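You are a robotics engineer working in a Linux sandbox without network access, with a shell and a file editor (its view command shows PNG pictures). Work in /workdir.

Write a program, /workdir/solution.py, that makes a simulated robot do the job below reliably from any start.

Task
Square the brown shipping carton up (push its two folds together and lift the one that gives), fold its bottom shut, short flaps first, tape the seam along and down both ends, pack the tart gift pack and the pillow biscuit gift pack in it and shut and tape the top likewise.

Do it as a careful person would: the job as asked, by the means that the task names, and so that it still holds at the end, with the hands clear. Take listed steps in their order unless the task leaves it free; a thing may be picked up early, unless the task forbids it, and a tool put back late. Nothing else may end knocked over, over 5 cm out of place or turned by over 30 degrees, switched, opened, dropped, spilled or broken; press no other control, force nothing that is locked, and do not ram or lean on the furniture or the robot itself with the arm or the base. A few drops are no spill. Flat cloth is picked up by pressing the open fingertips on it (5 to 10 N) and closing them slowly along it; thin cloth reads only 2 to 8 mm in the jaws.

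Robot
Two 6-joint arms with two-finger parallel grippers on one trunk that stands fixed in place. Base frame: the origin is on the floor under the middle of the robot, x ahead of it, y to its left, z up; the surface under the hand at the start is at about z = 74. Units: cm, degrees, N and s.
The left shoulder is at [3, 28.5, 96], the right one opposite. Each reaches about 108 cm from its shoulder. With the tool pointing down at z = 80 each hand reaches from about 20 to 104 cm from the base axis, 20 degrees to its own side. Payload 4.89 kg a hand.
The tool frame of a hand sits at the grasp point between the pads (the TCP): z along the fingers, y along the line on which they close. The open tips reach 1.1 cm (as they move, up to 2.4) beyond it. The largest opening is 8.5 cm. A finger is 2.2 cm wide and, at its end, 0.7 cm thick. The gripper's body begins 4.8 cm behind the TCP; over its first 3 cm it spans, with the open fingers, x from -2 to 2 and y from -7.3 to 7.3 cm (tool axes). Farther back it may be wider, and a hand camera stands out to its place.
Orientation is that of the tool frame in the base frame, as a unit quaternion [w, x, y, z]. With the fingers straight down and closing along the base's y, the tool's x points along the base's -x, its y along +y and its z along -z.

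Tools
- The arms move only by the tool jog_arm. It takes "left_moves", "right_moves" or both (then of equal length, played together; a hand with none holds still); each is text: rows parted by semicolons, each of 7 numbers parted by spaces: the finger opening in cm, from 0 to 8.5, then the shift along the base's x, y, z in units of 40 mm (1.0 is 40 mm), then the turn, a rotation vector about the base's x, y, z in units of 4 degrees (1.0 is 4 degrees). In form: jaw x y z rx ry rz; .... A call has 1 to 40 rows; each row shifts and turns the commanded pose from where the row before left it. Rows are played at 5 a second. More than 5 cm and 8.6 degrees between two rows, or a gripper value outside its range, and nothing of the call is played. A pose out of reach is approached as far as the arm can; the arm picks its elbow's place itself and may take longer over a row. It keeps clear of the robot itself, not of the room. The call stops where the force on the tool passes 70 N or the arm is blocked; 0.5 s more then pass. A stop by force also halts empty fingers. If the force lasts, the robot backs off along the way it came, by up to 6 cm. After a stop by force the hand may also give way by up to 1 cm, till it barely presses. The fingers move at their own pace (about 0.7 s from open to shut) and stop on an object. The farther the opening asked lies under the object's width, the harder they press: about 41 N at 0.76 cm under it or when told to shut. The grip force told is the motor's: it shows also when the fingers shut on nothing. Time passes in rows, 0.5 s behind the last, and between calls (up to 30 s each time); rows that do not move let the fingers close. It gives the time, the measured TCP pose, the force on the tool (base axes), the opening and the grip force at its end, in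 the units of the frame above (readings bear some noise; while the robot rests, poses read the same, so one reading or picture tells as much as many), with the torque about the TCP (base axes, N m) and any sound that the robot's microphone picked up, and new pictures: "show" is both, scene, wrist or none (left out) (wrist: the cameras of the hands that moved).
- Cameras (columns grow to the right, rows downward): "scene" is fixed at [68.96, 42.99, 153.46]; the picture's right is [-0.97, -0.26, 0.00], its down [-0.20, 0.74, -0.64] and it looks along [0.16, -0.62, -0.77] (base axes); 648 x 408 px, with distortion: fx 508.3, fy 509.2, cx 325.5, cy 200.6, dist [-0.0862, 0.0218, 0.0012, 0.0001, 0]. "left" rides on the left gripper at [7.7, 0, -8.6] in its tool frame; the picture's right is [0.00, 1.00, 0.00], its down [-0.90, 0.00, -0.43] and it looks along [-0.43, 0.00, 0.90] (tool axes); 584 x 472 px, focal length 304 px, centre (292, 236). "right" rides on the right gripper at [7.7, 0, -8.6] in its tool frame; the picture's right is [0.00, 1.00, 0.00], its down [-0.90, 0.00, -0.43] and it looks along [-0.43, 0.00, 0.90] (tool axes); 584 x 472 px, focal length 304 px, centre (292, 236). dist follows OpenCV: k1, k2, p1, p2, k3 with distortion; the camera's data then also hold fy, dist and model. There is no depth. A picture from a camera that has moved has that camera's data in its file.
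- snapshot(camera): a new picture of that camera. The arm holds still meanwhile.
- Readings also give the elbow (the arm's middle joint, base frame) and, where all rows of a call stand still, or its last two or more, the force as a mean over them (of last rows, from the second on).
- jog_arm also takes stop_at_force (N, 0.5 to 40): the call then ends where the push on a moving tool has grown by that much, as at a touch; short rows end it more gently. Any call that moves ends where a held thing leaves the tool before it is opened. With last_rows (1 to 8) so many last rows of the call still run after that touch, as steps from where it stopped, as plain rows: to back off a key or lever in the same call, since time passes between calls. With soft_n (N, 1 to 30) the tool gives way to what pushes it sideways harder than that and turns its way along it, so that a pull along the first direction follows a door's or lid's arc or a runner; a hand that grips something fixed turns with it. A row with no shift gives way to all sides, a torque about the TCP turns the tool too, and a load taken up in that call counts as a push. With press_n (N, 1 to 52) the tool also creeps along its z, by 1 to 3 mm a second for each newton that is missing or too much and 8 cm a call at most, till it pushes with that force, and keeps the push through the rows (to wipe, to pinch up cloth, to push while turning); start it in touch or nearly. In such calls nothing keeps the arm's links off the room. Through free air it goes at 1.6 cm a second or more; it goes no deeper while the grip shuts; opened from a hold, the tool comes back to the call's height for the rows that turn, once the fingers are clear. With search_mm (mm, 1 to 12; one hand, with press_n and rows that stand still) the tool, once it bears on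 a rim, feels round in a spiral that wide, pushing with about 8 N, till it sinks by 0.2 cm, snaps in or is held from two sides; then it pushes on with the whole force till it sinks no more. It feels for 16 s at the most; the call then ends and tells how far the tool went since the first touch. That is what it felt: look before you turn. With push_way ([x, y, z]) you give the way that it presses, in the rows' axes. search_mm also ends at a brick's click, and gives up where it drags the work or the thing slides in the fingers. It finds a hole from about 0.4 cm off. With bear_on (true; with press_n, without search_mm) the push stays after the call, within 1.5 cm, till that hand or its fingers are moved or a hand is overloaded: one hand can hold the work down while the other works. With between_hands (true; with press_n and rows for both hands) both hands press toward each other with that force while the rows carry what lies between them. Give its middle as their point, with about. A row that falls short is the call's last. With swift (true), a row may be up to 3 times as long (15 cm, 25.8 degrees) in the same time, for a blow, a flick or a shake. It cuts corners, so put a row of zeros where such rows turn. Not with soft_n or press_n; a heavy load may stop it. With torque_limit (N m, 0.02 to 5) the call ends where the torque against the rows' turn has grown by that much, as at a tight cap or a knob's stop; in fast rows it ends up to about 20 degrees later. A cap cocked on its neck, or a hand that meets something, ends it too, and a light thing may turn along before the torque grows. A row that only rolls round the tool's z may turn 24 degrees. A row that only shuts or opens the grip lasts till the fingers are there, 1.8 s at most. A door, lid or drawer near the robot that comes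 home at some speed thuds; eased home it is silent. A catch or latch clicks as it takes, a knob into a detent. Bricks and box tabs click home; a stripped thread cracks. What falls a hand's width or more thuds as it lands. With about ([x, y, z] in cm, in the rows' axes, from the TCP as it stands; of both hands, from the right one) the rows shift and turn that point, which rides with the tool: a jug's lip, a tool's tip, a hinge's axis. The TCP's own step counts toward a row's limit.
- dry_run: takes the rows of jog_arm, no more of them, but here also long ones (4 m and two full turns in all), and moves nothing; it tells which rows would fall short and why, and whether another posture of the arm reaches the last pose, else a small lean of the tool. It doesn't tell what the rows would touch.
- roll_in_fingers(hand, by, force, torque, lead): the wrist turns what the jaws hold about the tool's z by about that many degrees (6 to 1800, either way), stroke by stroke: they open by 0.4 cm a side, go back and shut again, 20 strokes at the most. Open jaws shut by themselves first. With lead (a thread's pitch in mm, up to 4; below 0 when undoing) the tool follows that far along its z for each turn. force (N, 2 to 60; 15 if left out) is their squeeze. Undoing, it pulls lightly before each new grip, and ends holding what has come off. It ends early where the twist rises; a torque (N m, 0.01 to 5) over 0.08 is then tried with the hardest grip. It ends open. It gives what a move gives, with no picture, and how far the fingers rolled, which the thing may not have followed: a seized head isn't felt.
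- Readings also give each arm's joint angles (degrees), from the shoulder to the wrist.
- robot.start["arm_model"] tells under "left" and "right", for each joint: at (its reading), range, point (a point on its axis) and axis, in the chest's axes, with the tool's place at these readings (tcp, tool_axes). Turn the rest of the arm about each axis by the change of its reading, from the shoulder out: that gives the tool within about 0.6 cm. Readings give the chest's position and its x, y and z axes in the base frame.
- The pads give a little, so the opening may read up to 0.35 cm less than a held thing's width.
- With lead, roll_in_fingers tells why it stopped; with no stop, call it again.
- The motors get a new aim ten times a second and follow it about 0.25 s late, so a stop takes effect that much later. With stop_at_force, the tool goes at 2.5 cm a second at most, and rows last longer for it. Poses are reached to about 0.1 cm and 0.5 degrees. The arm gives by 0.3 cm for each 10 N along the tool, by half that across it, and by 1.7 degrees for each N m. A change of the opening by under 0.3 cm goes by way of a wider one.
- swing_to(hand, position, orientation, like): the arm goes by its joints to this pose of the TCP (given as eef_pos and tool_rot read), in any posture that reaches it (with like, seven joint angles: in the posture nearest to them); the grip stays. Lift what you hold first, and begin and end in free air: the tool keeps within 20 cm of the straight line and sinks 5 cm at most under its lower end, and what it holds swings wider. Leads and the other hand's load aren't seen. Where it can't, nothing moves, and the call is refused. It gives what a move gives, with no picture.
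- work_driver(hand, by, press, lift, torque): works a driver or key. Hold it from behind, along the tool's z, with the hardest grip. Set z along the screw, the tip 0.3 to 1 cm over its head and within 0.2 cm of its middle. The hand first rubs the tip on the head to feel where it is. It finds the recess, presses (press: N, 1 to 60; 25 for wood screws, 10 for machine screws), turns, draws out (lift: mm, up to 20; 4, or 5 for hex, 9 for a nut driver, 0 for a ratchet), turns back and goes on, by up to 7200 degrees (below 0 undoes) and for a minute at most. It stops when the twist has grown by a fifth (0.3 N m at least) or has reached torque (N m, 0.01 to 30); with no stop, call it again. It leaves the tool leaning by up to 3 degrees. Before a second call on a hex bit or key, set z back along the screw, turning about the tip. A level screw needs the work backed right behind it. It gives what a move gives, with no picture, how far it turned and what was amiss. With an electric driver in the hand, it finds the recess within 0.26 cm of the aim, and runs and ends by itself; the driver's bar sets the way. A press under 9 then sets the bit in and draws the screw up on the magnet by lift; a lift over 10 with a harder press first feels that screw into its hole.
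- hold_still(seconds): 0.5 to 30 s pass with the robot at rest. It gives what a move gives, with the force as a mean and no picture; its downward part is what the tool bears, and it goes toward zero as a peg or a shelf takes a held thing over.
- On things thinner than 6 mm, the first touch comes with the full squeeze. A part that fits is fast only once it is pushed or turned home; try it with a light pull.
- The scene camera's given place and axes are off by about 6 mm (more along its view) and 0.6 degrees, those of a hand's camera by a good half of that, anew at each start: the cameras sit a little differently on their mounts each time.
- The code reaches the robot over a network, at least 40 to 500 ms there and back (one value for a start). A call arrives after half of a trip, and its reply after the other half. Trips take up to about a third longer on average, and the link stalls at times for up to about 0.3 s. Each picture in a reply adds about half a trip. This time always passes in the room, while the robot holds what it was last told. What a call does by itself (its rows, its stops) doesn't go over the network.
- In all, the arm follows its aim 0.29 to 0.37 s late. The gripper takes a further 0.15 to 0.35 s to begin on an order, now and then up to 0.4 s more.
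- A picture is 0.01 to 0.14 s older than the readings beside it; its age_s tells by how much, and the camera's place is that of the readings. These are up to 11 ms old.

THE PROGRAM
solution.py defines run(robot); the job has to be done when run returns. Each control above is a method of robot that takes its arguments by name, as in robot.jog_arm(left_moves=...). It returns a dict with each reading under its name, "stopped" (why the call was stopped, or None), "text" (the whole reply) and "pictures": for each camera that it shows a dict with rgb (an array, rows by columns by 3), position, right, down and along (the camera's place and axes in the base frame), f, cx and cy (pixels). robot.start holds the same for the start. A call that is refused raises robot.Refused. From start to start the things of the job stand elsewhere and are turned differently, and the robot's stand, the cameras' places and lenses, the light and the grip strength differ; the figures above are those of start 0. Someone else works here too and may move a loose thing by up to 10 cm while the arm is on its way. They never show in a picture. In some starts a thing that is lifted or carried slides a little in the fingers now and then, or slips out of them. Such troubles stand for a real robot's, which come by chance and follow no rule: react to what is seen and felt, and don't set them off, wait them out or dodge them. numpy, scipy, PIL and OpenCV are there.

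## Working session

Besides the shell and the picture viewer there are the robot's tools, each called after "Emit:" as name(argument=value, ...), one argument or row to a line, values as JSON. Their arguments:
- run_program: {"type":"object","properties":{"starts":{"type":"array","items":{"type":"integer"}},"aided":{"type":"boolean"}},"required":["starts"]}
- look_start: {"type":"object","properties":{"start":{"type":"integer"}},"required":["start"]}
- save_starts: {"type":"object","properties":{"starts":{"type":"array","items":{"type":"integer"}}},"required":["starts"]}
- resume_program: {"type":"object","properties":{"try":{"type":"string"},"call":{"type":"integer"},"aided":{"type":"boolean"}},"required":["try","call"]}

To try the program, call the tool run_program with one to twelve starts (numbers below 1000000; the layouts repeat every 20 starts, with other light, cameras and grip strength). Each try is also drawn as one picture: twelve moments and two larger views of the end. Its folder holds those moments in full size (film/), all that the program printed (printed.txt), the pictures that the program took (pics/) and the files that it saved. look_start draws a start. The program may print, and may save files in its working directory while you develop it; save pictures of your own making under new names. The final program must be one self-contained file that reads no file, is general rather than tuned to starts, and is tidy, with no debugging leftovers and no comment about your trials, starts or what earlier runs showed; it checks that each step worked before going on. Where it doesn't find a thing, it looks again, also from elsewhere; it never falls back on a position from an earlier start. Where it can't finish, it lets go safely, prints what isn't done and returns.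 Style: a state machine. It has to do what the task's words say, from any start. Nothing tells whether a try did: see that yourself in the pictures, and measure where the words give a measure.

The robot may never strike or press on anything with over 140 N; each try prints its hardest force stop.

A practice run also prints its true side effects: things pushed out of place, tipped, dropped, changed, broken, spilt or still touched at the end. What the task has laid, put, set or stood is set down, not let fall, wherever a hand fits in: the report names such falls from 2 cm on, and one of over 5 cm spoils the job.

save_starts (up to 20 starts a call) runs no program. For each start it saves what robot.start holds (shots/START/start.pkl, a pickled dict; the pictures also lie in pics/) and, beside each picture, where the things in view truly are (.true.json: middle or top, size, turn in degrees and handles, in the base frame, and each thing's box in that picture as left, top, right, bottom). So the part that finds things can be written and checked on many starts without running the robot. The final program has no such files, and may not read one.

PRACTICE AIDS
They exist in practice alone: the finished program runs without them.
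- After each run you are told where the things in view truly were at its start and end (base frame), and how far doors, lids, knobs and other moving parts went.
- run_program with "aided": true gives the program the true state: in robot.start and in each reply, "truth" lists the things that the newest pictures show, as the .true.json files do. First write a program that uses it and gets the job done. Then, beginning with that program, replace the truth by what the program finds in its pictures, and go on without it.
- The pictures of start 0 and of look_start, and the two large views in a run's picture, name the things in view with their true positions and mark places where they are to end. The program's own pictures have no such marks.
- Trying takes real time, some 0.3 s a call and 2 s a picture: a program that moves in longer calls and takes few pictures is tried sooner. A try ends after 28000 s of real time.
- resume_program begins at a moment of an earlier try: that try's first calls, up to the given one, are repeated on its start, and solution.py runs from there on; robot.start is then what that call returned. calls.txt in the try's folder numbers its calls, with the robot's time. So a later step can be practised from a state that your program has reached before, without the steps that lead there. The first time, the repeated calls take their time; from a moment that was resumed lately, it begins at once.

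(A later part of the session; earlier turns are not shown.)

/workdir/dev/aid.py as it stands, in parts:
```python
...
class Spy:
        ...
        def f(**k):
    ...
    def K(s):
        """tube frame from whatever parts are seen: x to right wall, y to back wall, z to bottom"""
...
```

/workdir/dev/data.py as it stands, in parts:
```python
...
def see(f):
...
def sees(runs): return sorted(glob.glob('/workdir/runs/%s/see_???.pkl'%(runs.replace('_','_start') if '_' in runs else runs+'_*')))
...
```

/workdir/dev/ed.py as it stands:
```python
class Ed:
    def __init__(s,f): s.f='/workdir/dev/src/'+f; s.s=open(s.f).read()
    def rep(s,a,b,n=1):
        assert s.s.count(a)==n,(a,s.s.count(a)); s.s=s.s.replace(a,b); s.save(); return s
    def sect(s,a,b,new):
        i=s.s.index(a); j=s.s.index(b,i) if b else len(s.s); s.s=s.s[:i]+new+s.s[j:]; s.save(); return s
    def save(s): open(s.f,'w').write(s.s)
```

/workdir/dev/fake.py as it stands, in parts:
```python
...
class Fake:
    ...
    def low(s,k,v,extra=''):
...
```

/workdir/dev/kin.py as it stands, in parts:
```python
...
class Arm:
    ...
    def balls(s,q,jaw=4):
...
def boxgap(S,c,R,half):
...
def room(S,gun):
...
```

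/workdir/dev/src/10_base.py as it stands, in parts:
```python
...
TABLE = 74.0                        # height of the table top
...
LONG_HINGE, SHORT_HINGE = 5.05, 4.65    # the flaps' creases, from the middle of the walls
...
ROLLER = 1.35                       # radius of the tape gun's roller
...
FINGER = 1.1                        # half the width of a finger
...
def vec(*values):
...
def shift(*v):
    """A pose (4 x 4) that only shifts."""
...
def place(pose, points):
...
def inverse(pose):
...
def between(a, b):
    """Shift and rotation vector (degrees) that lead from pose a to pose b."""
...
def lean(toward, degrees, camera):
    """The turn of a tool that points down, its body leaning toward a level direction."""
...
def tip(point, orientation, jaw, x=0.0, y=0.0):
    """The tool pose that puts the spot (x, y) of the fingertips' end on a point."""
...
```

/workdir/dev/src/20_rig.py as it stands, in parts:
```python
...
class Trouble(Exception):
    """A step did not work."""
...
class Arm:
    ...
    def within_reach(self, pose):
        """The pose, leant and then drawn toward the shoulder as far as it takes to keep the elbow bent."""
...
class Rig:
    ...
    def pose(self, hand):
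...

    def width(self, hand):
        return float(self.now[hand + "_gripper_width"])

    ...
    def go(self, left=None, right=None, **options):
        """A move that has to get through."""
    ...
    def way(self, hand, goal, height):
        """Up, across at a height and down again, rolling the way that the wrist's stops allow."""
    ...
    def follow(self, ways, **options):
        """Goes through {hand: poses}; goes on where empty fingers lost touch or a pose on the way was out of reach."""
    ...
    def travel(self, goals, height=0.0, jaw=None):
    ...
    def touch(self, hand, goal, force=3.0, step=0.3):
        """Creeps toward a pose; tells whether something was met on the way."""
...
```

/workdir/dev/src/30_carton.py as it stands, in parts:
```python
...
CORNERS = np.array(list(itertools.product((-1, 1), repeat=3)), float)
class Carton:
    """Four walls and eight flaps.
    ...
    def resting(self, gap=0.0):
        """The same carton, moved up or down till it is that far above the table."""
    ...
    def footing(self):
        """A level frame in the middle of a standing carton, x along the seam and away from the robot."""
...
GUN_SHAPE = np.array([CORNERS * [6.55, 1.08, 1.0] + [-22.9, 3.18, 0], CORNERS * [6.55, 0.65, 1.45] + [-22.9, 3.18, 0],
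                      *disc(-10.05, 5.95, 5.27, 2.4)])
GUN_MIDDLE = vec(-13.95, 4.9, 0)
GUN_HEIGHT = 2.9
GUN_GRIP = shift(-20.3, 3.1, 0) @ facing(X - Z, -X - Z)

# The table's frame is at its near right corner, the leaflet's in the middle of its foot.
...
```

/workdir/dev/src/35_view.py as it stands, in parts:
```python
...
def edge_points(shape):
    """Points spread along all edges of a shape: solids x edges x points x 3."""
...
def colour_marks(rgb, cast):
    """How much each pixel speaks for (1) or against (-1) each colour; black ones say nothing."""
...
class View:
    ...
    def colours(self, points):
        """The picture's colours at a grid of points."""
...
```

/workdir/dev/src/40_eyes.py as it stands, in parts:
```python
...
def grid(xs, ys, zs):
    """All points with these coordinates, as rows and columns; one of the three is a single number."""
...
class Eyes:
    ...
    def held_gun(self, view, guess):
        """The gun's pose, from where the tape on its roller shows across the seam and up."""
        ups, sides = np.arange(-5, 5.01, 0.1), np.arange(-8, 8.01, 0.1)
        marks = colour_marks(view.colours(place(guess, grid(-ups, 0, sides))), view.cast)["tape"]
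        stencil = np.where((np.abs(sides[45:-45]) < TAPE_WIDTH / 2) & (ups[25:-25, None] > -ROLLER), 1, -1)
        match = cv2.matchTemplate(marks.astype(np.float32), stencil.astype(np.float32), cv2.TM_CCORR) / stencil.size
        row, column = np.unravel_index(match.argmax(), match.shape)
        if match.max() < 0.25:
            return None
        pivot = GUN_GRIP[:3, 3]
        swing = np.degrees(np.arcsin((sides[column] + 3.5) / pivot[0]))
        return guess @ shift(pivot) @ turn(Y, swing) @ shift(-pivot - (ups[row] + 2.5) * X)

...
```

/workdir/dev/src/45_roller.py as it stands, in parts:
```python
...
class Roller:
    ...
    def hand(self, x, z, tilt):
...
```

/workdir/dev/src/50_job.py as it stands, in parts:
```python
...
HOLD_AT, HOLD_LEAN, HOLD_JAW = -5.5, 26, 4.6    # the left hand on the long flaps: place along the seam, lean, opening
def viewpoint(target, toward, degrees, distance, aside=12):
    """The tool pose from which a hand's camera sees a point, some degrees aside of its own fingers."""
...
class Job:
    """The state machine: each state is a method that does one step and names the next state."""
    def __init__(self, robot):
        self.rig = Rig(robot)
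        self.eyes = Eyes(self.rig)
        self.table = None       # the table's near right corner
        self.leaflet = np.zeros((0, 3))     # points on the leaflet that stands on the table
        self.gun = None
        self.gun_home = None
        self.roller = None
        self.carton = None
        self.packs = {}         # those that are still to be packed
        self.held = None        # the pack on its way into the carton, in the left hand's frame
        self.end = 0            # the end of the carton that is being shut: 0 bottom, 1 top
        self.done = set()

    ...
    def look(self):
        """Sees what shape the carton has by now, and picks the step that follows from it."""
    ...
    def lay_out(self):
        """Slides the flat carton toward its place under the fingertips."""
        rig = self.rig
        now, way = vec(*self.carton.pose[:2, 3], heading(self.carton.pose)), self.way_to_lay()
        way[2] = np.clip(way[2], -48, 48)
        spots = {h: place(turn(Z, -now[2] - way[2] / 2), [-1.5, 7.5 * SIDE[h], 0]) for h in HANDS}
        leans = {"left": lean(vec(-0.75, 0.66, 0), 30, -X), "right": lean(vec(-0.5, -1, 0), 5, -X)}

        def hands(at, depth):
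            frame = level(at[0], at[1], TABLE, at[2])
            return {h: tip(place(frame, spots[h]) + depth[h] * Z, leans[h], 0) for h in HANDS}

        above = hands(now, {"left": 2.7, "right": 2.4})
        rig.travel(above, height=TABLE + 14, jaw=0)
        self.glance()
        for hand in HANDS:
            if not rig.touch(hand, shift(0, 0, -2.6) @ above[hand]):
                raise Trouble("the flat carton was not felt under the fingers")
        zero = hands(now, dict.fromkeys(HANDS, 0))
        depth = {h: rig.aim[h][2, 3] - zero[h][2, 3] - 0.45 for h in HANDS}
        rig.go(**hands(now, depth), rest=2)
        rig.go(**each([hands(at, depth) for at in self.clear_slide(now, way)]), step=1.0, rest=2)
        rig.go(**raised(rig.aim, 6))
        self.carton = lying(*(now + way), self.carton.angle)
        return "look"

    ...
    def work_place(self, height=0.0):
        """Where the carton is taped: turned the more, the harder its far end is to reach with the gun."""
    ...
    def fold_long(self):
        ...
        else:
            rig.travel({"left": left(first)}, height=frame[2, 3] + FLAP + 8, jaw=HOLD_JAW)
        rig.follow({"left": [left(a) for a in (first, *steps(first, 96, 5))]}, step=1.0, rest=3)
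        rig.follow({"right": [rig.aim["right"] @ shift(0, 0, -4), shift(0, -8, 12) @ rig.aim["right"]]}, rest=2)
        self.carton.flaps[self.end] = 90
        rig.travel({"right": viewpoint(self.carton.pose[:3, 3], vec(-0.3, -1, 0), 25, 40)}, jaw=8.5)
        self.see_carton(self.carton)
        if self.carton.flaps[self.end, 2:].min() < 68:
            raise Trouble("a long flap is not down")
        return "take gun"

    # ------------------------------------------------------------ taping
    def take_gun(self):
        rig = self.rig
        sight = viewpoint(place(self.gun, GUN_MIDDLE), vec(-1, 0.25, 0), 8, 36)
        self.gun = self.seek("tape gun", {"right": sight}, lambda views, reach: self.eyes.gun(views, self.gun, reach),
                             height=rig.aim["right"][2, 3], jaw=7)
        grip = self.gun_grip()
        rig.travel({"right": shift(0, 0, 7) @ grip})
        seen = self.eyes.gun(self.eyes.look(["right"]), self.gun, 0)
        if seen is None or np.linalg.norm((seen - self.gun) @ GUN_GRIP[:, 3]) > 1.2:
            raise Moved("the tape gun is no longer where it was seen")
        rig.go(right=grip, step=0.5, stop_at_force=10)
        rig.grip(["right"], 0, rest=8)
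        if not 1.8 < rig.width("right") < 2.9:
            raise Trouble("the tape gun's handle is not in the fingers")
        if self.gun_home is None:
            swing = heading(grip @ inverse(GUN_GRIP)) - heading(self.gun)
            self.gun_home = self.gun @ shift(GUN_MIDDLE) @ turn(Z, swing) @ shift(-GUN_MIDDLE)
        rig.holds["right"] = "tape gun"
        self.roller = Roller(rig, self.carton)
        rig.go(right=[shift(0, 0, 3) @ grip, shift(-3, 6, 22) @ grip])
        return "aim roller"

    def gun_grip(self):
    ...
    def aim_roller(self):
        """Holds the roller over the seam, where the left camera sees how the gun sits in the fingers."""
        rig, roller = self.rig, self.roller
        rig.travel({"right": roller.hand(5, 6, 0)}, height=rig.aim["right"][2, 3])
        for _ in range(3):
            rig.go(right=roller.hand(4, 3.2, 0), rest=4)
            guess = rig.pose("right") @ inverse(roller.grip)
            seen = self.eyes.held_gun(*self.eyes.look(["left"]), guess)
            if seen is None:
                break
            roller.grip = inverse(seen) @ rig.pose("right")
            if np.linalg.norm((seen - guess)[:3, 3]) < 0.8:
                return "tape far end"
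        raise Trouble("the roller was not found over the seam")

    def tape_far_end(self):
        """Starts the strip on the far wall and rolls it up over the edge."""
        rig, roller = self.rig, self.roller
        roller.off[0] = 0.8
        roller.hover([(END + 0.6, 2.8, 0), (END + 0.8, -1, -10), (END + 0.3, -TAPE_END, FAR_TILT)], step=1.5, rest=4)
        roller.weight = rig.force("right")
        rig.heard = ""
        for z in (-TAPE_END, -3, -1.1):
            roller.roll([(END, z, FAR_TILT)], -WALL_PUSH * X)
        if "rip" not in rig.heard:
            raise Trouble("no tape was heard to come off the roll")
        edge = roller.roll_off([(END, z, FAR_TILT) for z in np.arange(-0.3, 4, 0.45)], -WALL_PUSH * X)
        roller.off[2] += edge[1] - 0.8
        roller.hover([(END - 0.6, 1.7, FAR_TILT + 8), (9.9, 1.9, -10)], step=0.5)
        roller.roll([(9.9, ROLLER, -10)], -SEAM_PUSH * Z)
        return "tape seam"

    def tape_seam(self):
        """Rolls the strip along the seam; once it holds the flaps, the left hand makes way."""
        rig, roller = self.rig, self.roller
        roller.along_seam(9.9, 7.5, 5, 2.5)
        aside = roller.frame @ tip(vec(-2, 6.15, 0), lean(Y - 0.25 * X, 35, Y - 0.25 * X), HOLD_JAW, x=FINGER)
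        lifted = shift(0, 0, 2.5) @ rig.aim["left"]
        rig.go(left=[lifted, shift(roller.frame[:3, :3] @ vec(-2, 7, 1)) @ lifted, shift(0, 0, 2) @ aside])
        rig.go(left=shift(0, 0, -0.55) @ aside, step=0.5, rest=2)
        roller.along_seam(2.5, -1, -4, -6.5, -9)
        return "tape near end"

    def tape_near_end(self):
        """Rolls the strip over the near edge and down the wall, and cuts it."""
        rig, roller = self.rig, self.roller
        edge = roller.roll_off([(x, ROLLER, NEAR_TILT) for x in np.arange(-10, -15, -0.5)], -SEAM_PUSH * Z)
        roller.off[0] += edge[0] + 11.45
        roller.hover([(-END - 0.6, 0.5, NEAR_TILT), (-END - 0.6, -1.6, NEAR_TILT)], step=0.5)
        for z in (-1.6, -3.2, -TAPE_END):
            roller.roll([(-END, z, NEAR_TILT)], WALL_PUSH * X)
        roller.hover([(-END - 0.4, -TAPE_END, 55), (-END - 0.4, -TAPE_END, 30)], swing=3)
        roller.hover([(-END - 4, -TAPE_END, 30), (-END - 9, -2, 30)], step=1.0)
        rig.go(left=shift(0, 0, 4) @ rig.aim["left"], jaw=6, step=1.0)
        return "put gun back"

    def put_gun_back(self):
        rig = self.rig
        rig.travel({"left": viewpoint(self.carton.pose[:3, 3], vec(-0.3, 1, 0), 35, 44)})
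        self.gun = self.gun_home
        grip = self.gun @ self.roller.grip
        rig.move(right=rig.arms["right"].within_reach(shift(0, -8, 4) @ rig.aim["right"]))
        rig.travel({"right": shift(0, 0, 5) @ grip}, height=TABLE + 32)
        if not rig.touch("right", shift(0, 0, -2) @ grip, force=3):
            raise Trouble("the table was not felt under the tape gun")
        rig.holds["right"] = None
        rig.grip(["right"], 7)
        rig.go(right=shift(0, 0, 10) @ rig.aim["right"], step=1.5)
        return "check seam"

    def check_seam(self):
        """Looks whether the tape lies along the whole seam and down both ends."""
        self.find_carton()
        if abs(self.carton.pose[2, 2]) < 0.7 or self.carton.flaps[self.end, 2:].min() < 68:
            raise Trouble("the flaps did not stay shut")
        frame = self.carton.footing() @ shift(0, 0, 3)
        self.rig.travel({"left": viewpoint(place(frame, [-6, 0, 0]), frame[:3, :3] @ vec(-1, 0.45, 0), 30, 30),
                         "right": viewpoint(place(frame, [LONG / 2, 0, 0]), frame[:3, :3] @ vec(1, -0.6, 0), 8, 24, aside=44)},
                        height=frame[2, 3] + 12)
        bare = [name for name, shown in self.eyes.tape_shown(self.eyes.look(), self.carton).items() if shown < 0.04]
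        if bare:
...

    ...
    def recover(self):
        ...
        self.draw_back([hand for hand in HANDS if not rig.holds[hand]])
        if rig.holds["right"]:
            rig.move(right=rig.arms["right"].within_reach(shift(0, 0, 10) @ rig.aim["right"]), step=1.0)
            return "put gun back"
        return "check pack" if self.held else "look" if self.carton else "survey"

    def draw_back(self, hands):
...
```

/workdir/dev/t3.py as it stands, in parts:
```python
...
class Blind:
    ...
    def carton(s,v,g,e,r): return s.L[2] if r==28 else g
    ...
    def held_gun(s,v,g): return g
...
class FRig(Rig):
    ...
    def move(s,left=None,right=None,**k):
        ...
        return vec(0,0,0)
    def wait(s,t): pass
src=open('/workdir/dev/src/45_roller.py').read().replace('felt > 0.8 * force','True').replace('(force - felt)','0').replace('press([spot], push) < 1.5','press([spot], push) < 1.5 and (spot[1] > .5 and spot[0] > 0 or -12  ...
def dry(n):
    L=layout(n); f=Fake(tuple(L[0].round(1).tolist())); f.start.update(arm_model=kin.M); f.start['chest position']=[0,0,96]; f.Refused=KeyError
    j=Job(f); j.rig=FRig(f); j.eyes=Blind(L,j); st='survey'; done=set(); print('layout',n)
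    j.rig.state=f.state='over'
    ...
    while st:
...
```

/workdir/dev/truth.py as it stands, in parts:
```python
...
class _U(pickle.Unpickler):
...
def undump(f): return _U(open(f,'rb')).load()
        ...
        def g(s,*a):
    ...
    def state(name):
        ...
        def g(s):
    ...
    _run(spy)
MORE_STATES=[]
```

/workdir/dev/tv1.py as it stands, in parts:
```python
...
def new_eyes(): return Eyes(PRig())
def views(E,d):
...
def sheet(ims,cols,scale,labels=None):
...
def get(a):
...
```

```bash
cd /workdir/dev && python3 - <<'EOF'
from ed import Ed
Ed('20_rig.py').rep('''    def width(self, hand):
''','''    def torque(self, hand):
        """The torque on a tool in its own axes."""
        return vec(*self.now[hand + "_torque"]) @ self.pose(hand)[:3, :3]

    def width(self, hand):
''')
e=Ed('50_job.py')
e.rep('''        self.held = None        # the pack''','''        self.flaps_held = False     # the left hand is astride the seam
        self.held = None        # the pack''')
e.rep('''            raise Trouble("a long flap is not down")
''','''            raise Trouble("a long flap is not down")
        self.flaps_held = True
''')
e.rep('''        rig.go(right=[shift(0, 0, 3) @ grip, shift(-3, 6, 22) @ grip])
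        return "aim roller"
''','''        rig.go(right=[shift(0, 0, 1) @ grip, shift(3, 2, 5) @ grip], step=0.6, rest=2)
        return "aim roller" if rig.torque("right")[1] > 0.7 * GUN_TORQUE else "put gun back"
''')
e.sect('''        """Holds the roller over the seam''','''    def tape_far_end''','''        """Holds the roller over the seam, where the left camera sees how the gun sits in the fingers.

        A gun that has turned in them is put back, to be taken anew.
        """
        rig, roller = self.rig, self.roller
        rig.follow({"right": rig.way("right", roller.hand(6, 9, 0), 0)}, step=2.0, swing=6)
        for _ in range(3):
            rig.go(right=roller.hand(4, 3.2, 0), step=2.0, rest=4)
            guess = rig.pose("right") @ inverse(roller.grip)
            seen = self.eyes.held_gun(*self.eyes.look(["left"]), guess)
            if seen is None:
                break
            roller.grip = inverse(seen) @ rig.pose("right")
            if np.linalg.norm(between(GUN_GRIP, roller.grip)[1]) > 7:
                break
            if np.linalg.norm((seen - guess)[:3, 3]) < 0.8:
                return "tape far end"
        return "put gun back"

''')
e.rep('''        lifted = shift(0, 0, 2.5) @ rig.aim["left"]
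''','''        lifted = shift(0, 0, 2.5) @ rig.aim["left"]
        self.flaps_held = False
''')
e.sect('''        rig.go(left=shift(0, 0, 4) @ rig.aim["left"], jaw=6, step=1.0)''','''    def check_seam''','''        rig.go(left=shift(0, 0, 4) @ rig.aim["left"], jaw=6, step=1.0)
        rig.travel({"left": viewpoint(self.carton.pose[:3, 3], vec(-0.3, 1, 0), 35, 44)})
        return "put gun back"

    def put_gun_back(self):
        rig = self.rig
        self.gun = self.gun_home
        grip = self.gun @ GUN_GRIP
        if rig.aim["right"][2, 3] > TABLE + 14:
            over_carton = self.roller.hand(6, 9, 0)
            rig.travel({"right": over_carton}, height=over_carton[2, 3] - 3)
        rig.follow({"right": rig.way("right", shift(0, 0, 8) @ grip, 0)}, step=2.0, swing=6)
        if not rig.touch("right", shift(0, 0, -2) @ grip):
            raise Trouble("the table was not felt under the tape gun")
        rig.holds["right"] = None
        if rig.aim["right"][2, 3] > grip[2, 3] + 1.2:       # only its nose is down; a loose grip lets it turn level
            rig.grip(["right"], rig.width("right") - 0.2)
            rig.touch("right", shift(0, 0, -2) @ grip, force=6)
        rig.grip(["right"], 7)
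        rig.go(right=shift(0, 0, 10) @ rig.aim["right"], step=1.5)
        return "take gun" if self.flaps_held else "check seam"

''')
e.rep('''        rig = self.rig
        if rig.holds["left"]:
            rig.move(left=shift(0, 0, max''','''        rig = self.rig
        self.flaps_held = False
        if rig.holds["left"]:
            rig.move(left=shift(0, 0, max''')
e.rep('''        if rig.holds["right"]:
            rig.move(right=rig.arms["right"].within_reach(shift(0, 0, 10) @ rig.aim["right"]), step=1.0)
            return "put gun back"
''','''        if rig.holds["right"]:
            return "put gun back"
''')
Ed('30_carton.py').rep('''GUN_HEIGHT = 2.9
''','''GUN_HEIGHT = 2.9
GUN_TORQUE = 0.33       # N m about the grip, while it is held level
''')
Ed('../t3.py').rep('''    def wait(s,t): pass''','''    def torque(s,h): return vec(0,.33,0)
    def wait(s,t): pass''').rep('''    j=Job(f); j.rig=FRig(f);''','''    ck=f.check; GP=np.concatenate([edge_points(np.concatenate([GUN_SHAPE,[CORNERS*[1.35,1.35,2.6]]]))[:,:,::6].reshape(-1,3)])
    def check():
        ck()
        if j.rig.holds['right'] and not f.state.startswith('tape'):
            p,R=f.aim['right']; m=shift(p); m[:3,:3]=R; P=place(m@inverse(GUN_GRIP),GP); B=np.c_[P,np.zeros((len(P),2))]; K=j.carton.footing()
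            f.low('Gcarton',boxgap(B,K[:3,3],K[:3,:3],vec(10.4,7.4,5.4))[0]-.7)
            f.low('Gleft',gap(B[::3],ARM['left'].balls(f.q['left'],f.jaw['left']))[0]); r=room(B,(f.x0+15.3,f.y0)); f.low('Gwall',r['wall']); f.low('Gleaf',r['leaf'])
    f.check=check
    j=Job(f); j.rig=FRig(f);''')
EOF
sed -i "s/^MORE_STATES=\[\]/MORE_STATES=['move_over','straighten_gun']/" truth.py
export OMP_NUM_THREADS=1; (time python3 t3.py 0 2 3 5 10 11 12 19) 2>&1 | cut -c1-200
```

```text
layout 0
layout 2
   stand0: Rtable 0.7
layout 3
layout 5
layout 10
layout 11
   stand0: Rtable 0.7
   aim roller0: Gcarton 0.8
   take pack1: Lleaf -2.1
layout 12
   stand0: Rtable 0.8
   take pack1: Lleaf 0.9
layout 19
   stand0: Rtable 0.8
   take pack1: Lleaf 0.5

real	2m35.330s
user	2m32.952s
sys	0m0.186s
```

```bash
cd /workdir && sed -i 's/roller.hand(6, 9, 0)/roller.hand(6, 11, 0)/' dev/src/50_job.py && cat > dev/x7.py <<'EOF'
def look(s):
    rig=s.rig; spy=rig.robot
    def gun():
        r=spy.snapshot(camera='scene'); g=[t for t in r['truth'] if t['name']=='blue tape gun']; save(r['pictures']['scene'],'g%03d'%spy.n)
        return {k:g[0][k] for k in('centre','yaw','tilt') if k in g[0]} if g else None
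    s.carton=Carton(s.work_place(),90,[np.full(4,90),np.zeros(4)]).resting()
    frame = s.carton.footing() @ shift(0, 0, LONG_HINGE)
    rig.travel({'left':frame @ tip(vec(HOLD_AT,2.7,-.3), lean(-X, HOLD_LEAN, -X), HOLD_JAW, x=FINGER, y=HOLD_JAW / 2)},jaw=HOLD_JAW)
    s.flaps_held=True; st='take gun'; o=''; k=0
    while k<16:
        try:
            nx=getattr(s,st.replace(' ','_'))(); o+=st[0]
            if st=='aim roller': o+='(%.0f)'%between(GUN_GRIP,s.roller.grip)[1][1]
            st='put gun back' if nx=='tape far end' else nx
        except Trouble as e:
            print(o,st,e,'z%.0f'%rig.aim['right'][2,3],gun()); o=''
            if 'not found' in str(e): return None
            if rig.holds['right']: st='put gun back'
            else: s.draw_back(['right']); st='take gun'
        if st=='take gun': k+=1; o+=' '
    print(o,gun())
    return None
Job.look=look
EOF
python3 dev/build.py dev m=99 dev/x7.py; echo ok
```

```text
ok
```

Emit:
run_program(
  starts=[65,68],
  aided=true,
)

```text
start 65: the program ran to its end; ended at 742 s after 244 calls; force stops 0; side effects: none; picture: runs/040_start65/film.png
truly, at the start (base frame, cm): brown shipping carton middle [75.2, -24.7, 74.2], turned -1.0 degrees; tart gift pack middle [70.9, -0.8, 75.9], turned 73.0 degrees; brown shipping carton inside top [75.1, -29.2, 81.3], turned -1.0 degrees; pillow biscuit gift pack middle [88.9, -1.4, 75.9], turned 69.0 degrees; brown shipping carton left bottom flap middle [72.0, -32.9, 74.8], turned to 0.0 degrees (shut 90.0, open 0.0); brown shipping carton front bottom flap middle [75.0, -33.3, 74.2], turned to 0.0 degrees (shut 90.0, open 0.0); brown shipping carton left wall middle [72.2, -24.6, 74.8], turned to 2.0 degrees (shut 90.0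, open 0.0); brown shipping carton left top flap middle [72.4, -16.4, 74.8], turned to 0.0 degrees (shut 90.0, open 0.0); blue tape gun middle [79.4, -54.5, 76.9], turned 2.0 degrees; brown shipping carton front top flap middle [75.4, -16.1, 74.2], turned to 0.0 degrees (shut 90.0, open 0.0); brown shipping carton back bottom flap middle [89.0, -33.6, 75.1], turned to 0.0 degrees (shut 90.0, open 0.0); brown shipping carton back wall middle [89.2, -25.0, 75.1], turned to 178.0 degrees (shut 90.0, open 0.0); brown shipping carton back top flap middle [89.4, -16.4, 75.1], turned to 0.0 degrees (shut 90.0, open 0.0); brown shipping carton right top flap middle [92.4, -16.8, 74.4], turned to -0.0 degrees (shut 90.0, open 0.0)
truly, at the end (base frame, cm): brown shipping carton middle [75.2, -24.7, 74.2], turned -1.0 degrees; tart gift pack middle [70.9, -0.8, 75.9], turned 73.0 degrees; brown shipping carton inside top [75.1, -29.2, 81.3], turned -1.0 degrees; pillow biscuit gift pack middle [88.9, -1.4, 75.9], turned 69.0 degrees; blue tape gun middle [79.5, -55.2, 76.9], turned -8.0 degrees; brown shipping carton left top flap middle [72.4, -16.4, 74.8], turned to 0.0 degrees (shut 90.0, open 0.0); brown shipping carton left wall middle [72.2, -24.6, 74.8], turned to 2.0 degrees (shut 90.0, open 0.0); brown shipping carton front top flap middle [75.4, -16.1, 74.2], turned to 0.0 degrees (shut 90.0, open 0.0); brown shipping carton left bottom flap middle [72.0, -32.9, 74.8], turned to 0.0 degrees (shut 90.0, open 0.0); brown shipping carton front bottom flap middle [75.0, -33.3, 74.2], turned to 0.0 degrees (shut 90.0, open 0.0); brown shipping carton back top flap middle [89.4, -16.4, 75.1], turned to 0.0 degrees (shut 90.0, open 0.0); brown shipping carton back wall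 middle [89.2, -25.0, 75.1], turned to 178.0 degrees (shut 90.0, open 0.0); brown shipping carton back bottom flap middle [89.0, -33.6, 75.1], turned to 0.0 degrees (shut 90.0, open 0.0); brown shipping carton right top flap middle [92.4, -16.8, 74.4], turned to -0.0 degrees (shut 90.0, open 0.0); brown shipping carton right bottom flap middle [92.0, -33.3, 74.4], turned to -0.0 degrees (shut 90.0, open 0.0); carton leaflet middle [112.1, -26.3, 87.3], turned -97.0 degrees
truly, parts that move: brown shipping carton left bottom flap turns from 90 (shut) to 0 (open) degrees: 0 at the start, 0 to 0 on the way, 0 at the end; brown shipping carton front bottom flap turns from 90 (shut) to 0 (open) degrees: 0 at the start, 0 to 0 on the way, 0 at the end; brown shipping carton left wall turns from 90 (shut) to 0 (open) degrees: 2 at the start, 2 to 2 on the way, 2 at the end; brown shipping carton left top flap turns from 90 (shut) to 0 (open) degrees: 0 at the start, 0 to 0 on the way, 0 at the end; brown shipping carton front top flap turns from 90 (shut) to 0 (open) degrees: 0 at the start, 0 to 0 on the way, 0 at the end; brown shipping carton back bottom flap turns from 90 (shut) to 0 (open) degrees: 0 at the start, 0 to 0 on the way, 0 at the end; brown shipping carton back wall turns from 90 (shut) to 0 (open) degrees: 178 at the start, 178 to 178 on the way, 178 at the end; brown shipping carton back top flap turns from 90 (shut) to 0 (open) degrees: 0 at the start, 0 to 0 on the way, 0 at the end
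?104 held_gun [ 77.7 -22.1  94.9] y52.1 sup [] err [-0.7 -1.1 -0.2] 0s
  !179 stopped in row 11 (right hand): the held thing left the tool; the commanded pose is now the measured one 
@179 ta(-1)p ta(-1)p ta(-1)p ta(-1)p ta(-2)p ta(-1)p ta(-8)p ta(-2)p ta(-2)p tp ta(-2)p t aim roller the tape gun has left the fingers z93 {'centre': [79.9, -50.1, 76.9], 'yaw': -17.0, 'tilt': 0}
 ta(-1)p ta(-1)p ta(-2)p ta(-1)p  {'centre': [79.5, -55.2, 76.9], 'yaw': -8.0, 'tilt': 0}

start 68: the program ran to its end; ended at 798 s after 300 calls; force stops 0; side effects: none; picture: runs/040_start68/film.png
truly, at the start (base frame, cm): brown shipping carton middle [65.8, -10.7, 74.2], turned -80.0 degrees; tart gift pack middle [59.1, 8.3, 75.9], turned -1.0 degrees; brown shipping carton inside top [61.5, -11.4, 81.3], turned -80.0 degrees; pillow biscuit gift pack middle [76.8, 8.1, 75.9], turned -154.0 degrees; brown shipping carton back bottom flap middle [59.7, -25.9, 75.1], turned to 0.0 degrees (shut 90.0, open 0.0); blue tape gun middle [64.3, -44.5, 76.9], turned 2.0 degrees; brown shipping carton back wall middle [68.2, -24.5, 75.1], turned to 178.0 degrees (shut 90.0, open 0.0); brown shipping carton back top flap middle [76.7, -23.0, 75.1], turned to 0.0 degrees (shut 90.0, open 0.0); brown shipping carton front bottom flap middle [57.3, -12.2, 74.2], turned to 0.0 degrees (shut 90.0, open 0.0); brown shipping carton left bottom flap middle [57.2, -9.1, 74.8], turned to 0.0 degrees (shut 90.0, open 0.0); brown shipping carton left wall middle [65.3, -7.7, 74.8], turned to 2.0 degrees (shut 90.0, open 0.0); brown shipping carton front top flap middle [74.4, -9.2, 74.2], turned to 0.0 degrees (shut 90.0, open 0.0); brown shipping carton left top flap middle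 [73.5, -6.3, 74.8], turned to 0.0 degrees (shut 90.0, open 0.0)
truly, at the end (base frame, cm): brown shipping carton middle [65.8, -10.7, 74.2], turned -80.0 degrees; tart gift pack middle [59.1, 8.3, 75.9], turned -1.0 degrees; brown shipping carton inside top [61.5, -11.4, 81.3], turned -80.0 degrees; pillow biscuit gift pack middle [76.8, 8.1, 75.9], turned -154.0 degrees; blue tape gun middle [64.3, -45.1, 76.9], turned -9.0 degrees; brown shipping carton left bottom flap middle [57.2, -9.1, 74.8], turned to 0.0 degrees (shut 90.0, open 0.0); brown shipping carton left wall middle [65.3, -7.7, 74.8], turned to 2.0 degrees (shut 90.0, open 0.0); brown shipping carton front bottom flap middle [57.3, -12.2, 74.2], turned to 0.0 degrees (shut 90.0, open 0.0); brown shipping carton right bottom flap middle [60.6, -28.8, 74.4], turned to -0.0 degrees (shut 90.0, open 0.0); brown shipping carton left top flap middle [73.5, -6.3, 74.8], turned to 0.0 degrees (shut 90.0, open 0.0); brown shipping carton front top flap middle [74.4, -9.2, 74.2], turned to 0.0 degrees (shut 90.0, open 0.0); brown shipping carton back bottom flap middle [59.7, -25.9, 75.1], turned to 0.0 degrees (shut 90.0, open 0.0); brown shipping carton back wall middle [68.2, -24.5, 75.1], turned to 178.0 degrees (shut 90.0, open 0.0); brown shipping carton right wall middle [68.8, -27.5, 74.4], turned to 2.0 degrees (shut 90.0, open 0.0); brown shipping carton back top flap middle [76.7, -23.0, 75.1], turned to 0.0 degrees (shut 90.0, open 0.0); brown shipping carton right top flap middle [76.9, -26.0, 74.4], turned to -0.0 degrees (shut 90.0, open 0.0)
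truly, parts that move: brown shipping carton back bottom flap turns from 90 (shut) to 0 (open) degrees: 0 at the start, 0 to 0 on the way, 0 at the end; brown shipping carton back wall turns from 90 (shut) to 0 (open) degrees: 178 at the start, 178 to 178 on the way, 178 at the end; brown shipping carton back top flap turns from 90 (shut) to 0 (open) degrees: 0 at the start, 0 to 0 on the way, 0 at the end; brown shipping carton front bottom flap turns from 90 (shut) to 0 (open) degrees: 0 at the start, 0 to 0 on the way, 0 at the end; brown shipping carton left bottom flap turns from 90 (shut) to 0 (open) degrees: 0 at the start, 0 to 0 on the way, 0 at the end; brown shipping carton left wall turns from 90 (shut) to 0 (open) degrees: 2 at the start, 2 to 2 on the way, 2 at the end; brown shipping carton front top flap turns from 90 (shut) to 0 (open) degrees: 0 at the start, 0 to 0 on the way, 0 at the end; brown shipping carton left top flap turns from 90 (shut) to 0 (open) degrees: 0 at the start, 0 to 0 on the way, 0 at the end
?14 held_gun [ 69.5 -14.3  93.7] y73.3 sup [] err [ 0.1  0.  -0.9] 0s
?18 held_gun [ 69.4 -14.3  93.7] y66.6 sup [] err [ 0.1  0.  -1.1] 0s
  !31 stopped in row 8 (right hand): the held thing left the tool; the commanded pose is now the measured one 
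@31 ta(-1)p t aim roller the tape gun has left the fingers z89 {'centre': [67.9, -46.4, 76.9], 'yaw': -6.0, 'tilt': 0}
?45 held_gun [ 69.5 -14.2  93.7] y68.8 sup [] err [ 0.  0. -1.] 0s
?49 held_gun [ 69.5 -14.6  93.7] y57.0 sup [] err [ 0.1 -0.1 -1.1] 0s
?66 held_gun [ 69.8 -14.1  93.7] y54.1 sup [] err [ 0.1  0.  -1. ] 0s
?70 held_gun [ 69.8 -14.2  93.7] y45.2 sup [] err [ 0.1 -0.  -1.1] 0s
?87 held_gun [ 69.8 -14.4  93.6] y63.7 sup [] err [ 0.1  0.1 -0.9] 0s
?91 held_gun [ 69.8 -14.2  93.7] y64.1 sup [] err [ 0.2  0.1 -0.9] 0s
?106 held_gun [ 69.5 -14.6  93.6] y46.0 sup [] err [ 0.1  0.  -0.9] 0s
?110 held_gun [ 69.6 -14.6  93.7] y52.3 sup [] err [ 0.1  0.  -1. ] 0s
?125 held_gun [ 69.9 -14.   93.6] y55.3 sup [] err [ 0.1  0.  -0.9] 0s
?127 held_gun [ 69.8 -14.4  93.6] y41.1 sup [] err [ 0.1 -0.  -1.4] 0s
?146 held_gun [ 69.7 -14.4  93.7] y56.7 sup [] err [ 0.  -0.1 -1.3] 0s
?165 held_gun [ 69.8 -14.3  93.6] y60.1 sup [] err [ 0.  -0.1 -1. ] 0s
?201 held_gun [ 69.8 -14.1  93.7] y63.0 sup [] err [ 0.  -0.  -0.9] 0s
?205 held_gun [ 69.7 -14.3  93.6] y60.9 sup [] err [ 0.1 -0.1 -1.1] 0s
?220 held_gun [ 69.7 -14.3  93.7] y71.8 sup [] err [ 0.1  0.  -1. ] 0s
?224 held_gun [ 69.8 -14.3  93.6] y56.1 sup [] err [ 0.1  0.  -1.1] 0s
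?239 held_gun [ 69.8 -14.5  93.6] y50.2 sup [] err [ 0.1  0.  -0.9] 0s
?243 held_gun [ 69.5 -14.4  93.7] y70.5 sup [] err [ 0.   0.1 -1.1] 0s
?258 held_gun [ 69.8 -14.   93.7] y65.6 sup [] err [ 0.1  0.  -0.9] 0s
?262 held_gun [ 69.6 -14.7  93.7] y-10.6 sup [] err [ 0.1  0.  -1.2] 0s
?290 held_gun [ 70.  -13.8  93.7] y62.2 sup [] err [ 0.1  0.  -1. ] 0s
?294 held_gun [ 69.6 -14.6  93.6] y41.6 sup [] err [ 0.  -0.  -1.2] 0s
 ta(-2)p ta(-1)p ta(-0)p ta(-0)p ta(-1)p ta(-3)p ta(-5)p ta(-2)p ta(-1)p ta(0)p ta(-0)p ta(-2)p tp ta(-3)p  {'centre': [64.3, -45.1, 76.9], 'yaw': -9.0, 'tilt': 0}
```

```bash
cd /workdir/dev && cat tv8.py | head -20; python3 tv8.py 040_68:014 036_68:138 036_68:095
```

```text
from tv1 import *
ims=[]
for a in sys.argv[1:]:
    if '/' in a: ims.append(np.array(Image.open('/workdir/runs/'+a.replace('_','_start')+'.png').convert('RGB')))
    else:
        d=get(a); E=new_eyes(); ims+=[show(v,'gun',[],tint=0) for v in views(E,d)]
sheet(ims,min(len(ims),3),1.0)
```

View /workdir/v/m.png

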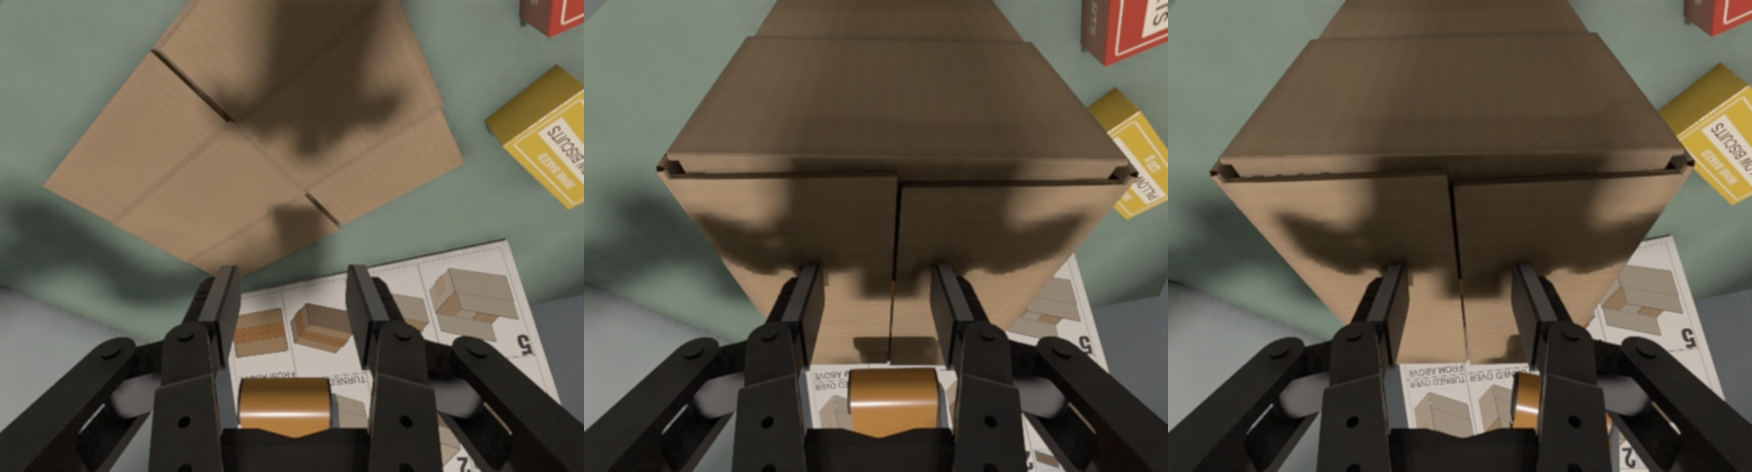

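```bash
cd /workdir/dev && cat data.py | head -30; cat > /tmp/p2.py <<'EOF'
import sys; sys.path.insert(0,'/workdir/dev')
from tv1 import *
ims=[]
for a in sys.argv[1:]:
    d=get(a); E=new_eyes(); v=views(E,d)[0]; r,n=a.split(':')
    ask=see(glob.glob('/workdir/runs/%s/ask_%s*'%(r.replace('_','_start'),n))[0]); guess=ask[0][1][0]
    ups, sides = np.arange(-5, 5.01, 0.1), np.arange(-8, 8.01, 0.1)
    c=v.colours(place(guess, grid(-ups, 0, sides))); m=colour_marks(c,v.cast)['tape']
    im=np.vstack([c,np.stack([m.clip(0,1)*255,0*m,(-m).clip(0,1)*255],-1)]).astype('uint8'); ims.append(im)
sheet(ims,len(ims),.8)
EOF
python3 /tmp/p2.py 040_68:014 036_68:138 036_67:092 036_70:255
```

```text
"""offline vision data: see files with true poses"""
import glob,pickle,sys,json,numpy as np
sys.path.insert(0,'/workdir/dev')
SRC=''.join(open(f).read() for f in sorted(glob.glob('/workdir/dev/src/*.py')))
exec(SRC); exec(open('/workdir/dev/aid.py').read()); exec(open('/workdir/dev/truth.py').read())
class S0(Spy):
    def __init__(s): s.T={}; s.ever={}
def truth(d):
    s=S0()
    for p in d['pictures']: s.take(p)
    K=s.K(); c=None
    if K is not None:
        F=np.array(d['guess'][2]).copy() if d.get('kind') in('carton','glance') else np.zeros((2,4)); known=np.zeros((2,4),bool)
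        for e,en in enumerate(('bottom','top')):
            for i,w in enumerate(('left','right','front','back')):
                t=s.T.get('C %s %s flap'%(w,en))
                if t: F[e,i]=t['now']; known[e,i]=True
        c=Carton(K,s.ang,F); c.known=known
    d['true']=c; d['T']=s.T
    g=s.T.get('blue tape gun'); d['truegun']=g and level(*g['centre'],g['yaw'])@shift(13.95,-4.9,0)
    d['truepacks']={k:level(*s.T[n]['centre'],s.T[n]['yaw']) for k,n in NAMES.items() if n in s.T}
    return d
def see(f):
    d=truth(undump(f)); d['file']=f; d['id']=f.split('/')[-2].replace('_start','_')+':'+f.split('/')[-1][4:7]
    a=f.replace('see_','ask_'); d['asks']=undump(a) if glob.glob(a) else []
    return d
def files(kind='*',runs='03[23]'): return sorted(glob.glob('/workdir/runs/%s_start*/see_*_%s.pkl'%(runs,kind)))
def sees(runs): return sorted(glob.glob('/workdir/runs/%s/see_???.pkl'%(runs.replace('_','_start') if '_' in runs else runs+'_*')))
def layout(n):
    T={}Traceback (most recent call last):
  File "/tmp/p2.py", line 6, in <module>
    ask=see(glob.glob('/workdir/runs/%s/ask_%s*'%(r.replace('_','_start'),n))[0]); guess=ask[0][1][0]
  File "/workdir/dev/data.py", line 24, in see
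    d=truth(undump(f)); d['file']=f; d['id']=f.split('/')[-2].replace('_start','_')+':'+f.split('/')[-1][4:7]
  File "/workdir/dev/data.py", line 10, in truth
    for p in d['pictures']: s.take(p)
             ~^^^^^^^^^^^^
TypeError: list indices must be integers or slices, not str
```

View /workdir/v/m.png

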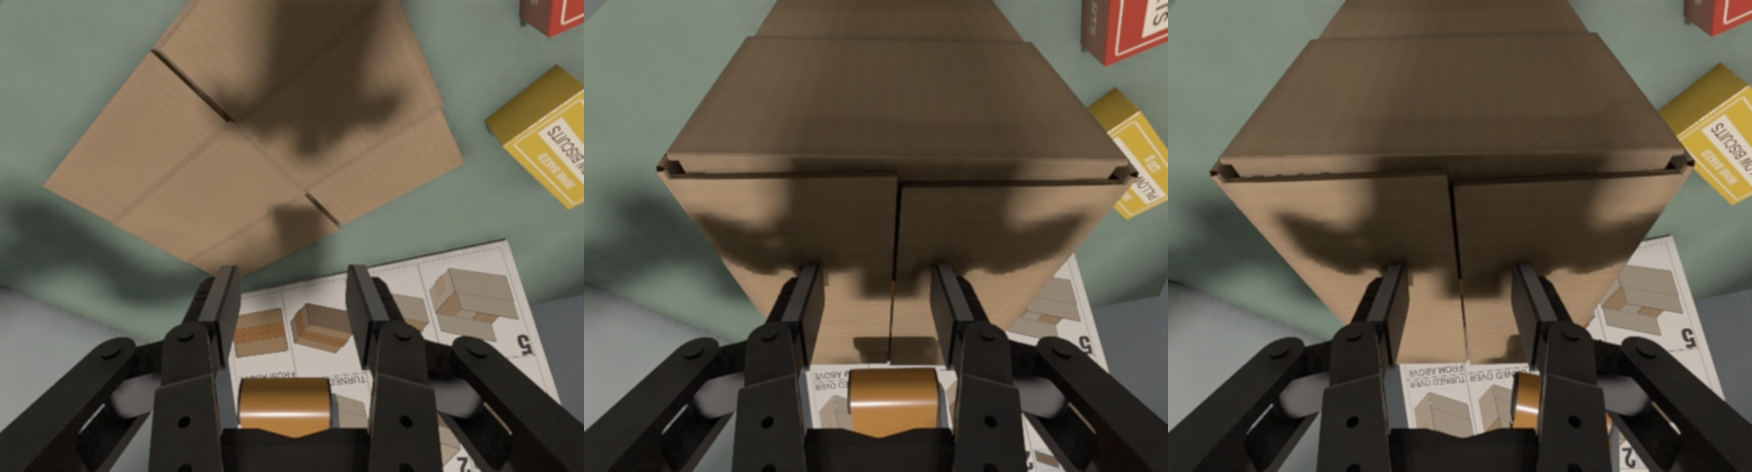

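```bash
cd /workdir/dev && sed -i "s/    ask=see(.*/    guess=d['asks'][0][1][0]/" /tmp/p2.py && python3 /tmp/p2.py 040_68:014 036_68:138 036_67:092 036_70:255
```

```text
(no output)
```

View /workdir/v/m.png

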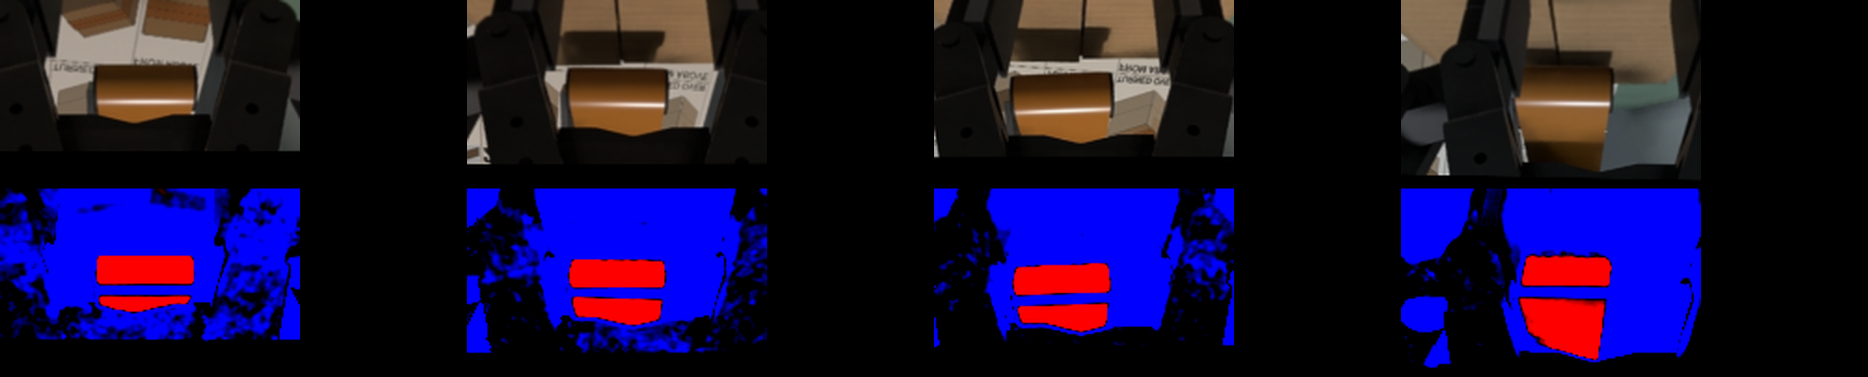

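```bash
cd /workdir/dev && python3 - <<'EOF'
from ed import Ed
Ed('40_eyes.py').rep("(ups[25:-25, None] > -ROLLER)","(ups[25:60, None] > -ROLLER)")
EOF
cat > tv9.py <<'EOF'
from tv1 import *
o=[]
for f in sum([sees(a) for a in sys.argv[1:]],[]):
    a=f.replace('see_','ask_')
    if not glob.glob(a) or undump(a)[0][0]!='held_gun': continue
    d=see(f); E=new_eyes(); v=views(E,d)[0]; r=E.held_gun(v,d['asks'][0][1][0])
    o.append(d['id']+(' None' if r is None else ' ?' if 'blue tape gun' not in d['T'] else str((place(r,GUN_MIDDLE)-d['T']['blue tape gun']['centre']).round(1))))
print('; '.join(o))
EOF
python3 tv9.py 03[456] 040
```

```text
034_60:093[ 0.  -0.1  0.2]; 034_60:095[ 0.1 -0.   0.1]; 034_60:164[ 0.  -0.1  0.1]; 034_60:231[ 0.1 -0.   0.2]; 034_61:092[ 0.  -0.2  0.1]; 034_61:159[-0.  -0.1  0.1]; 034_61:226[ 0.1 -0.1  0. ]; 034_62:092[ 0.  -0.1  0.1]; 034_62:158[ 0.  -0.1  0. ]; 034_62:225[ 0.  -0.   0.1]; 034_63:092[-0.  -0.2  0.1]; 034_63:094[ 0.  -0.2  0. ]; 034_63:163[ 0.1 -0.   0.1]; 034_63:230[ 0.1 -0.1  0. ]; 034_63:298[ 0.  -0.1  0.1]; 035_64:092[-0.  -0.   0.1]; 035_65:114[-0.  -0.2  0.2]; 035_65:116[-0.  -0.1  0.1]; 035_66:092[ 0.  -0.1  0. ]; 035_66:247[ 0.  -0.  -0.1]; 036_67:092[-0.  -0.2  0. ]; 036_67:094[-0.  -0.1  0.1]; 036_67:250[ 0.1 -0.  -0.7]; 036_68:095[-0.2 -0.8  0.6]; 036_68:136[ 0.  -0.1  0.1]; 036_68:138[-0.  -0.1  0. ]; 036_69:092[-0.  -0.1  0.1]; 036_69:263[ 0.  -0.1 -0. ]; 036_70:092[-0.  -0.1  0. ]; 036_70:255[ 0.   0.2 -0.7]; 036_70:257[0.  0.1 2.2]; 040_65:014[ 0.1  0.  -0.1]; 040_65:029[ 0.  -0.  -0.2]; 040_65:044[ 0.1 -0.  -0.1]; 040_65:059[ 0.1  0.1 -0.2]; 040_65:074[ 0.1 -0.  -0.1]; 040_65:089[ 0.1 -0.  -0.2]; 040_65:104[-0.7 -1.1 -0.1]; 040_65:121[ 0.1 -0.  -0.1]; 040_65:136[ 0.1 -0.1 -0.1]; 040_65:164[ 0.1  0.  -0.1]; 040_65:166[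 0.1  0.  -0.1]; 040_65:193[ 0.2  0.1 -0.2]; 040_65:208[ 0.1  0.  -0.1]; 040_65:223[ 0.1 -0.  -0.2]; 040_65:238[ 0.1 -0.  -0.1]; 040_68:014[ 0.1 -0.  -0. ]; 040_68:016[ 0.1 -0.  -0.7]; 040_68:018[ 0.1 -0.  -0.1]; 040_68:045[ 0.  -0.  -0.1]; 040_68:047[ 0.1 -0.1 -0.7]; 040_68:049[ 0.1 -0.1 -0.1]; 040_68:066[ 0.   0.  -0.1]; 040_68:068[ 0.1 -0.  -0.7]; 040_68:070[ 0.1 -0.  -0.1]; 040_68:087[ 0.   0.  -0.1]; 040_68:089[ 0.1 -0.  -0.7]; 040_68:091[ 0.1  0.  -0.1]; 040_68:106[ 0.1 -0.  -0. ]; 040_68:108[ 0.1  0.  -0.6]; 040_68:110[ 0.   0.  -0.1]; 040_68:125[ 0.  -0.  -0.1]; 040_68:127[ 0.  -0.1 -0. ]; 040_68:129[ 0.1  0.  -0.8]; 040_68:144[ 0.1 -0.1 -0. ]; 040_68:146[ 0.  -0.1 -0.1]; 040_68:148[-0.  -0.1 -0.7]; 040_68:163[-0.  -0.1  0.1]; 040_68:165[ 0.  -0.1 -0. ]; 040_68:167[-0.  -0.2 -0.7]; 040_68:184[-0.  -0.1 -0. ]; 040_68:186[ 0.  -0.1  0. ]; 040_68:201[ 0.  -0.1  0. ]; 040_68:203[ 0.1  0.  -0.7]; 040_68:205[ 0.1 -0.1 -0. ]; 040_68:220[ 0.1  0.  -0.1]; 040_68:222[ 0.1 -0.  -0.6]; 040_68:224[ 0.  0. -0.]; 040_68:239[ 0.1 -0.  -0. ]; 040_68:241[ 0.1 -0.  -0.7]; 040_68:243[ 0.   0.1 -0. ]; 040_68:258[ 0.1 -0.  -0.1]; 040_68:260[ 0.1  0.  -0.6]; 040_68:262[ 0.1  0.  -0.1]; 040_68:290[ 0.1 -0.  -0. ]; 040_68:292[ 0.  -0.1 -0.6]; 040_68:294[ 0.  -0.  -0.1]
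```

```bash
cd /workdir/dev && python3 - <<'EOF'
from ed import Ed
Ed('40_eyes.py').rep('''view.cast)["tape"]
''','''view.cast)["tape"]
        marks = ndimage.grey_closing(marks, (11, 1))        # fills the glint on the roller
''')
EOF
python3 tv9.py 03[456] 040 | tr ';' '\n' | grep -E "None|\.[3-9]|[1-9]\." | tr '\n' ';'
```

```text
 036_68:095[-0.2 -0.8  0.6]; 036_70:255[ 0.1  0.3 -0.1]; 040_65:104[-0.7 -1.1 -0.1]; 040_68:068[ 0.1 -0.  -0.3]; 040_68:089[ 0.1  0.  -0.6]; 040_68:108[ 0.1  0.  -0.6]; 040_68:203[ 0.1  0.  -0.6];
```

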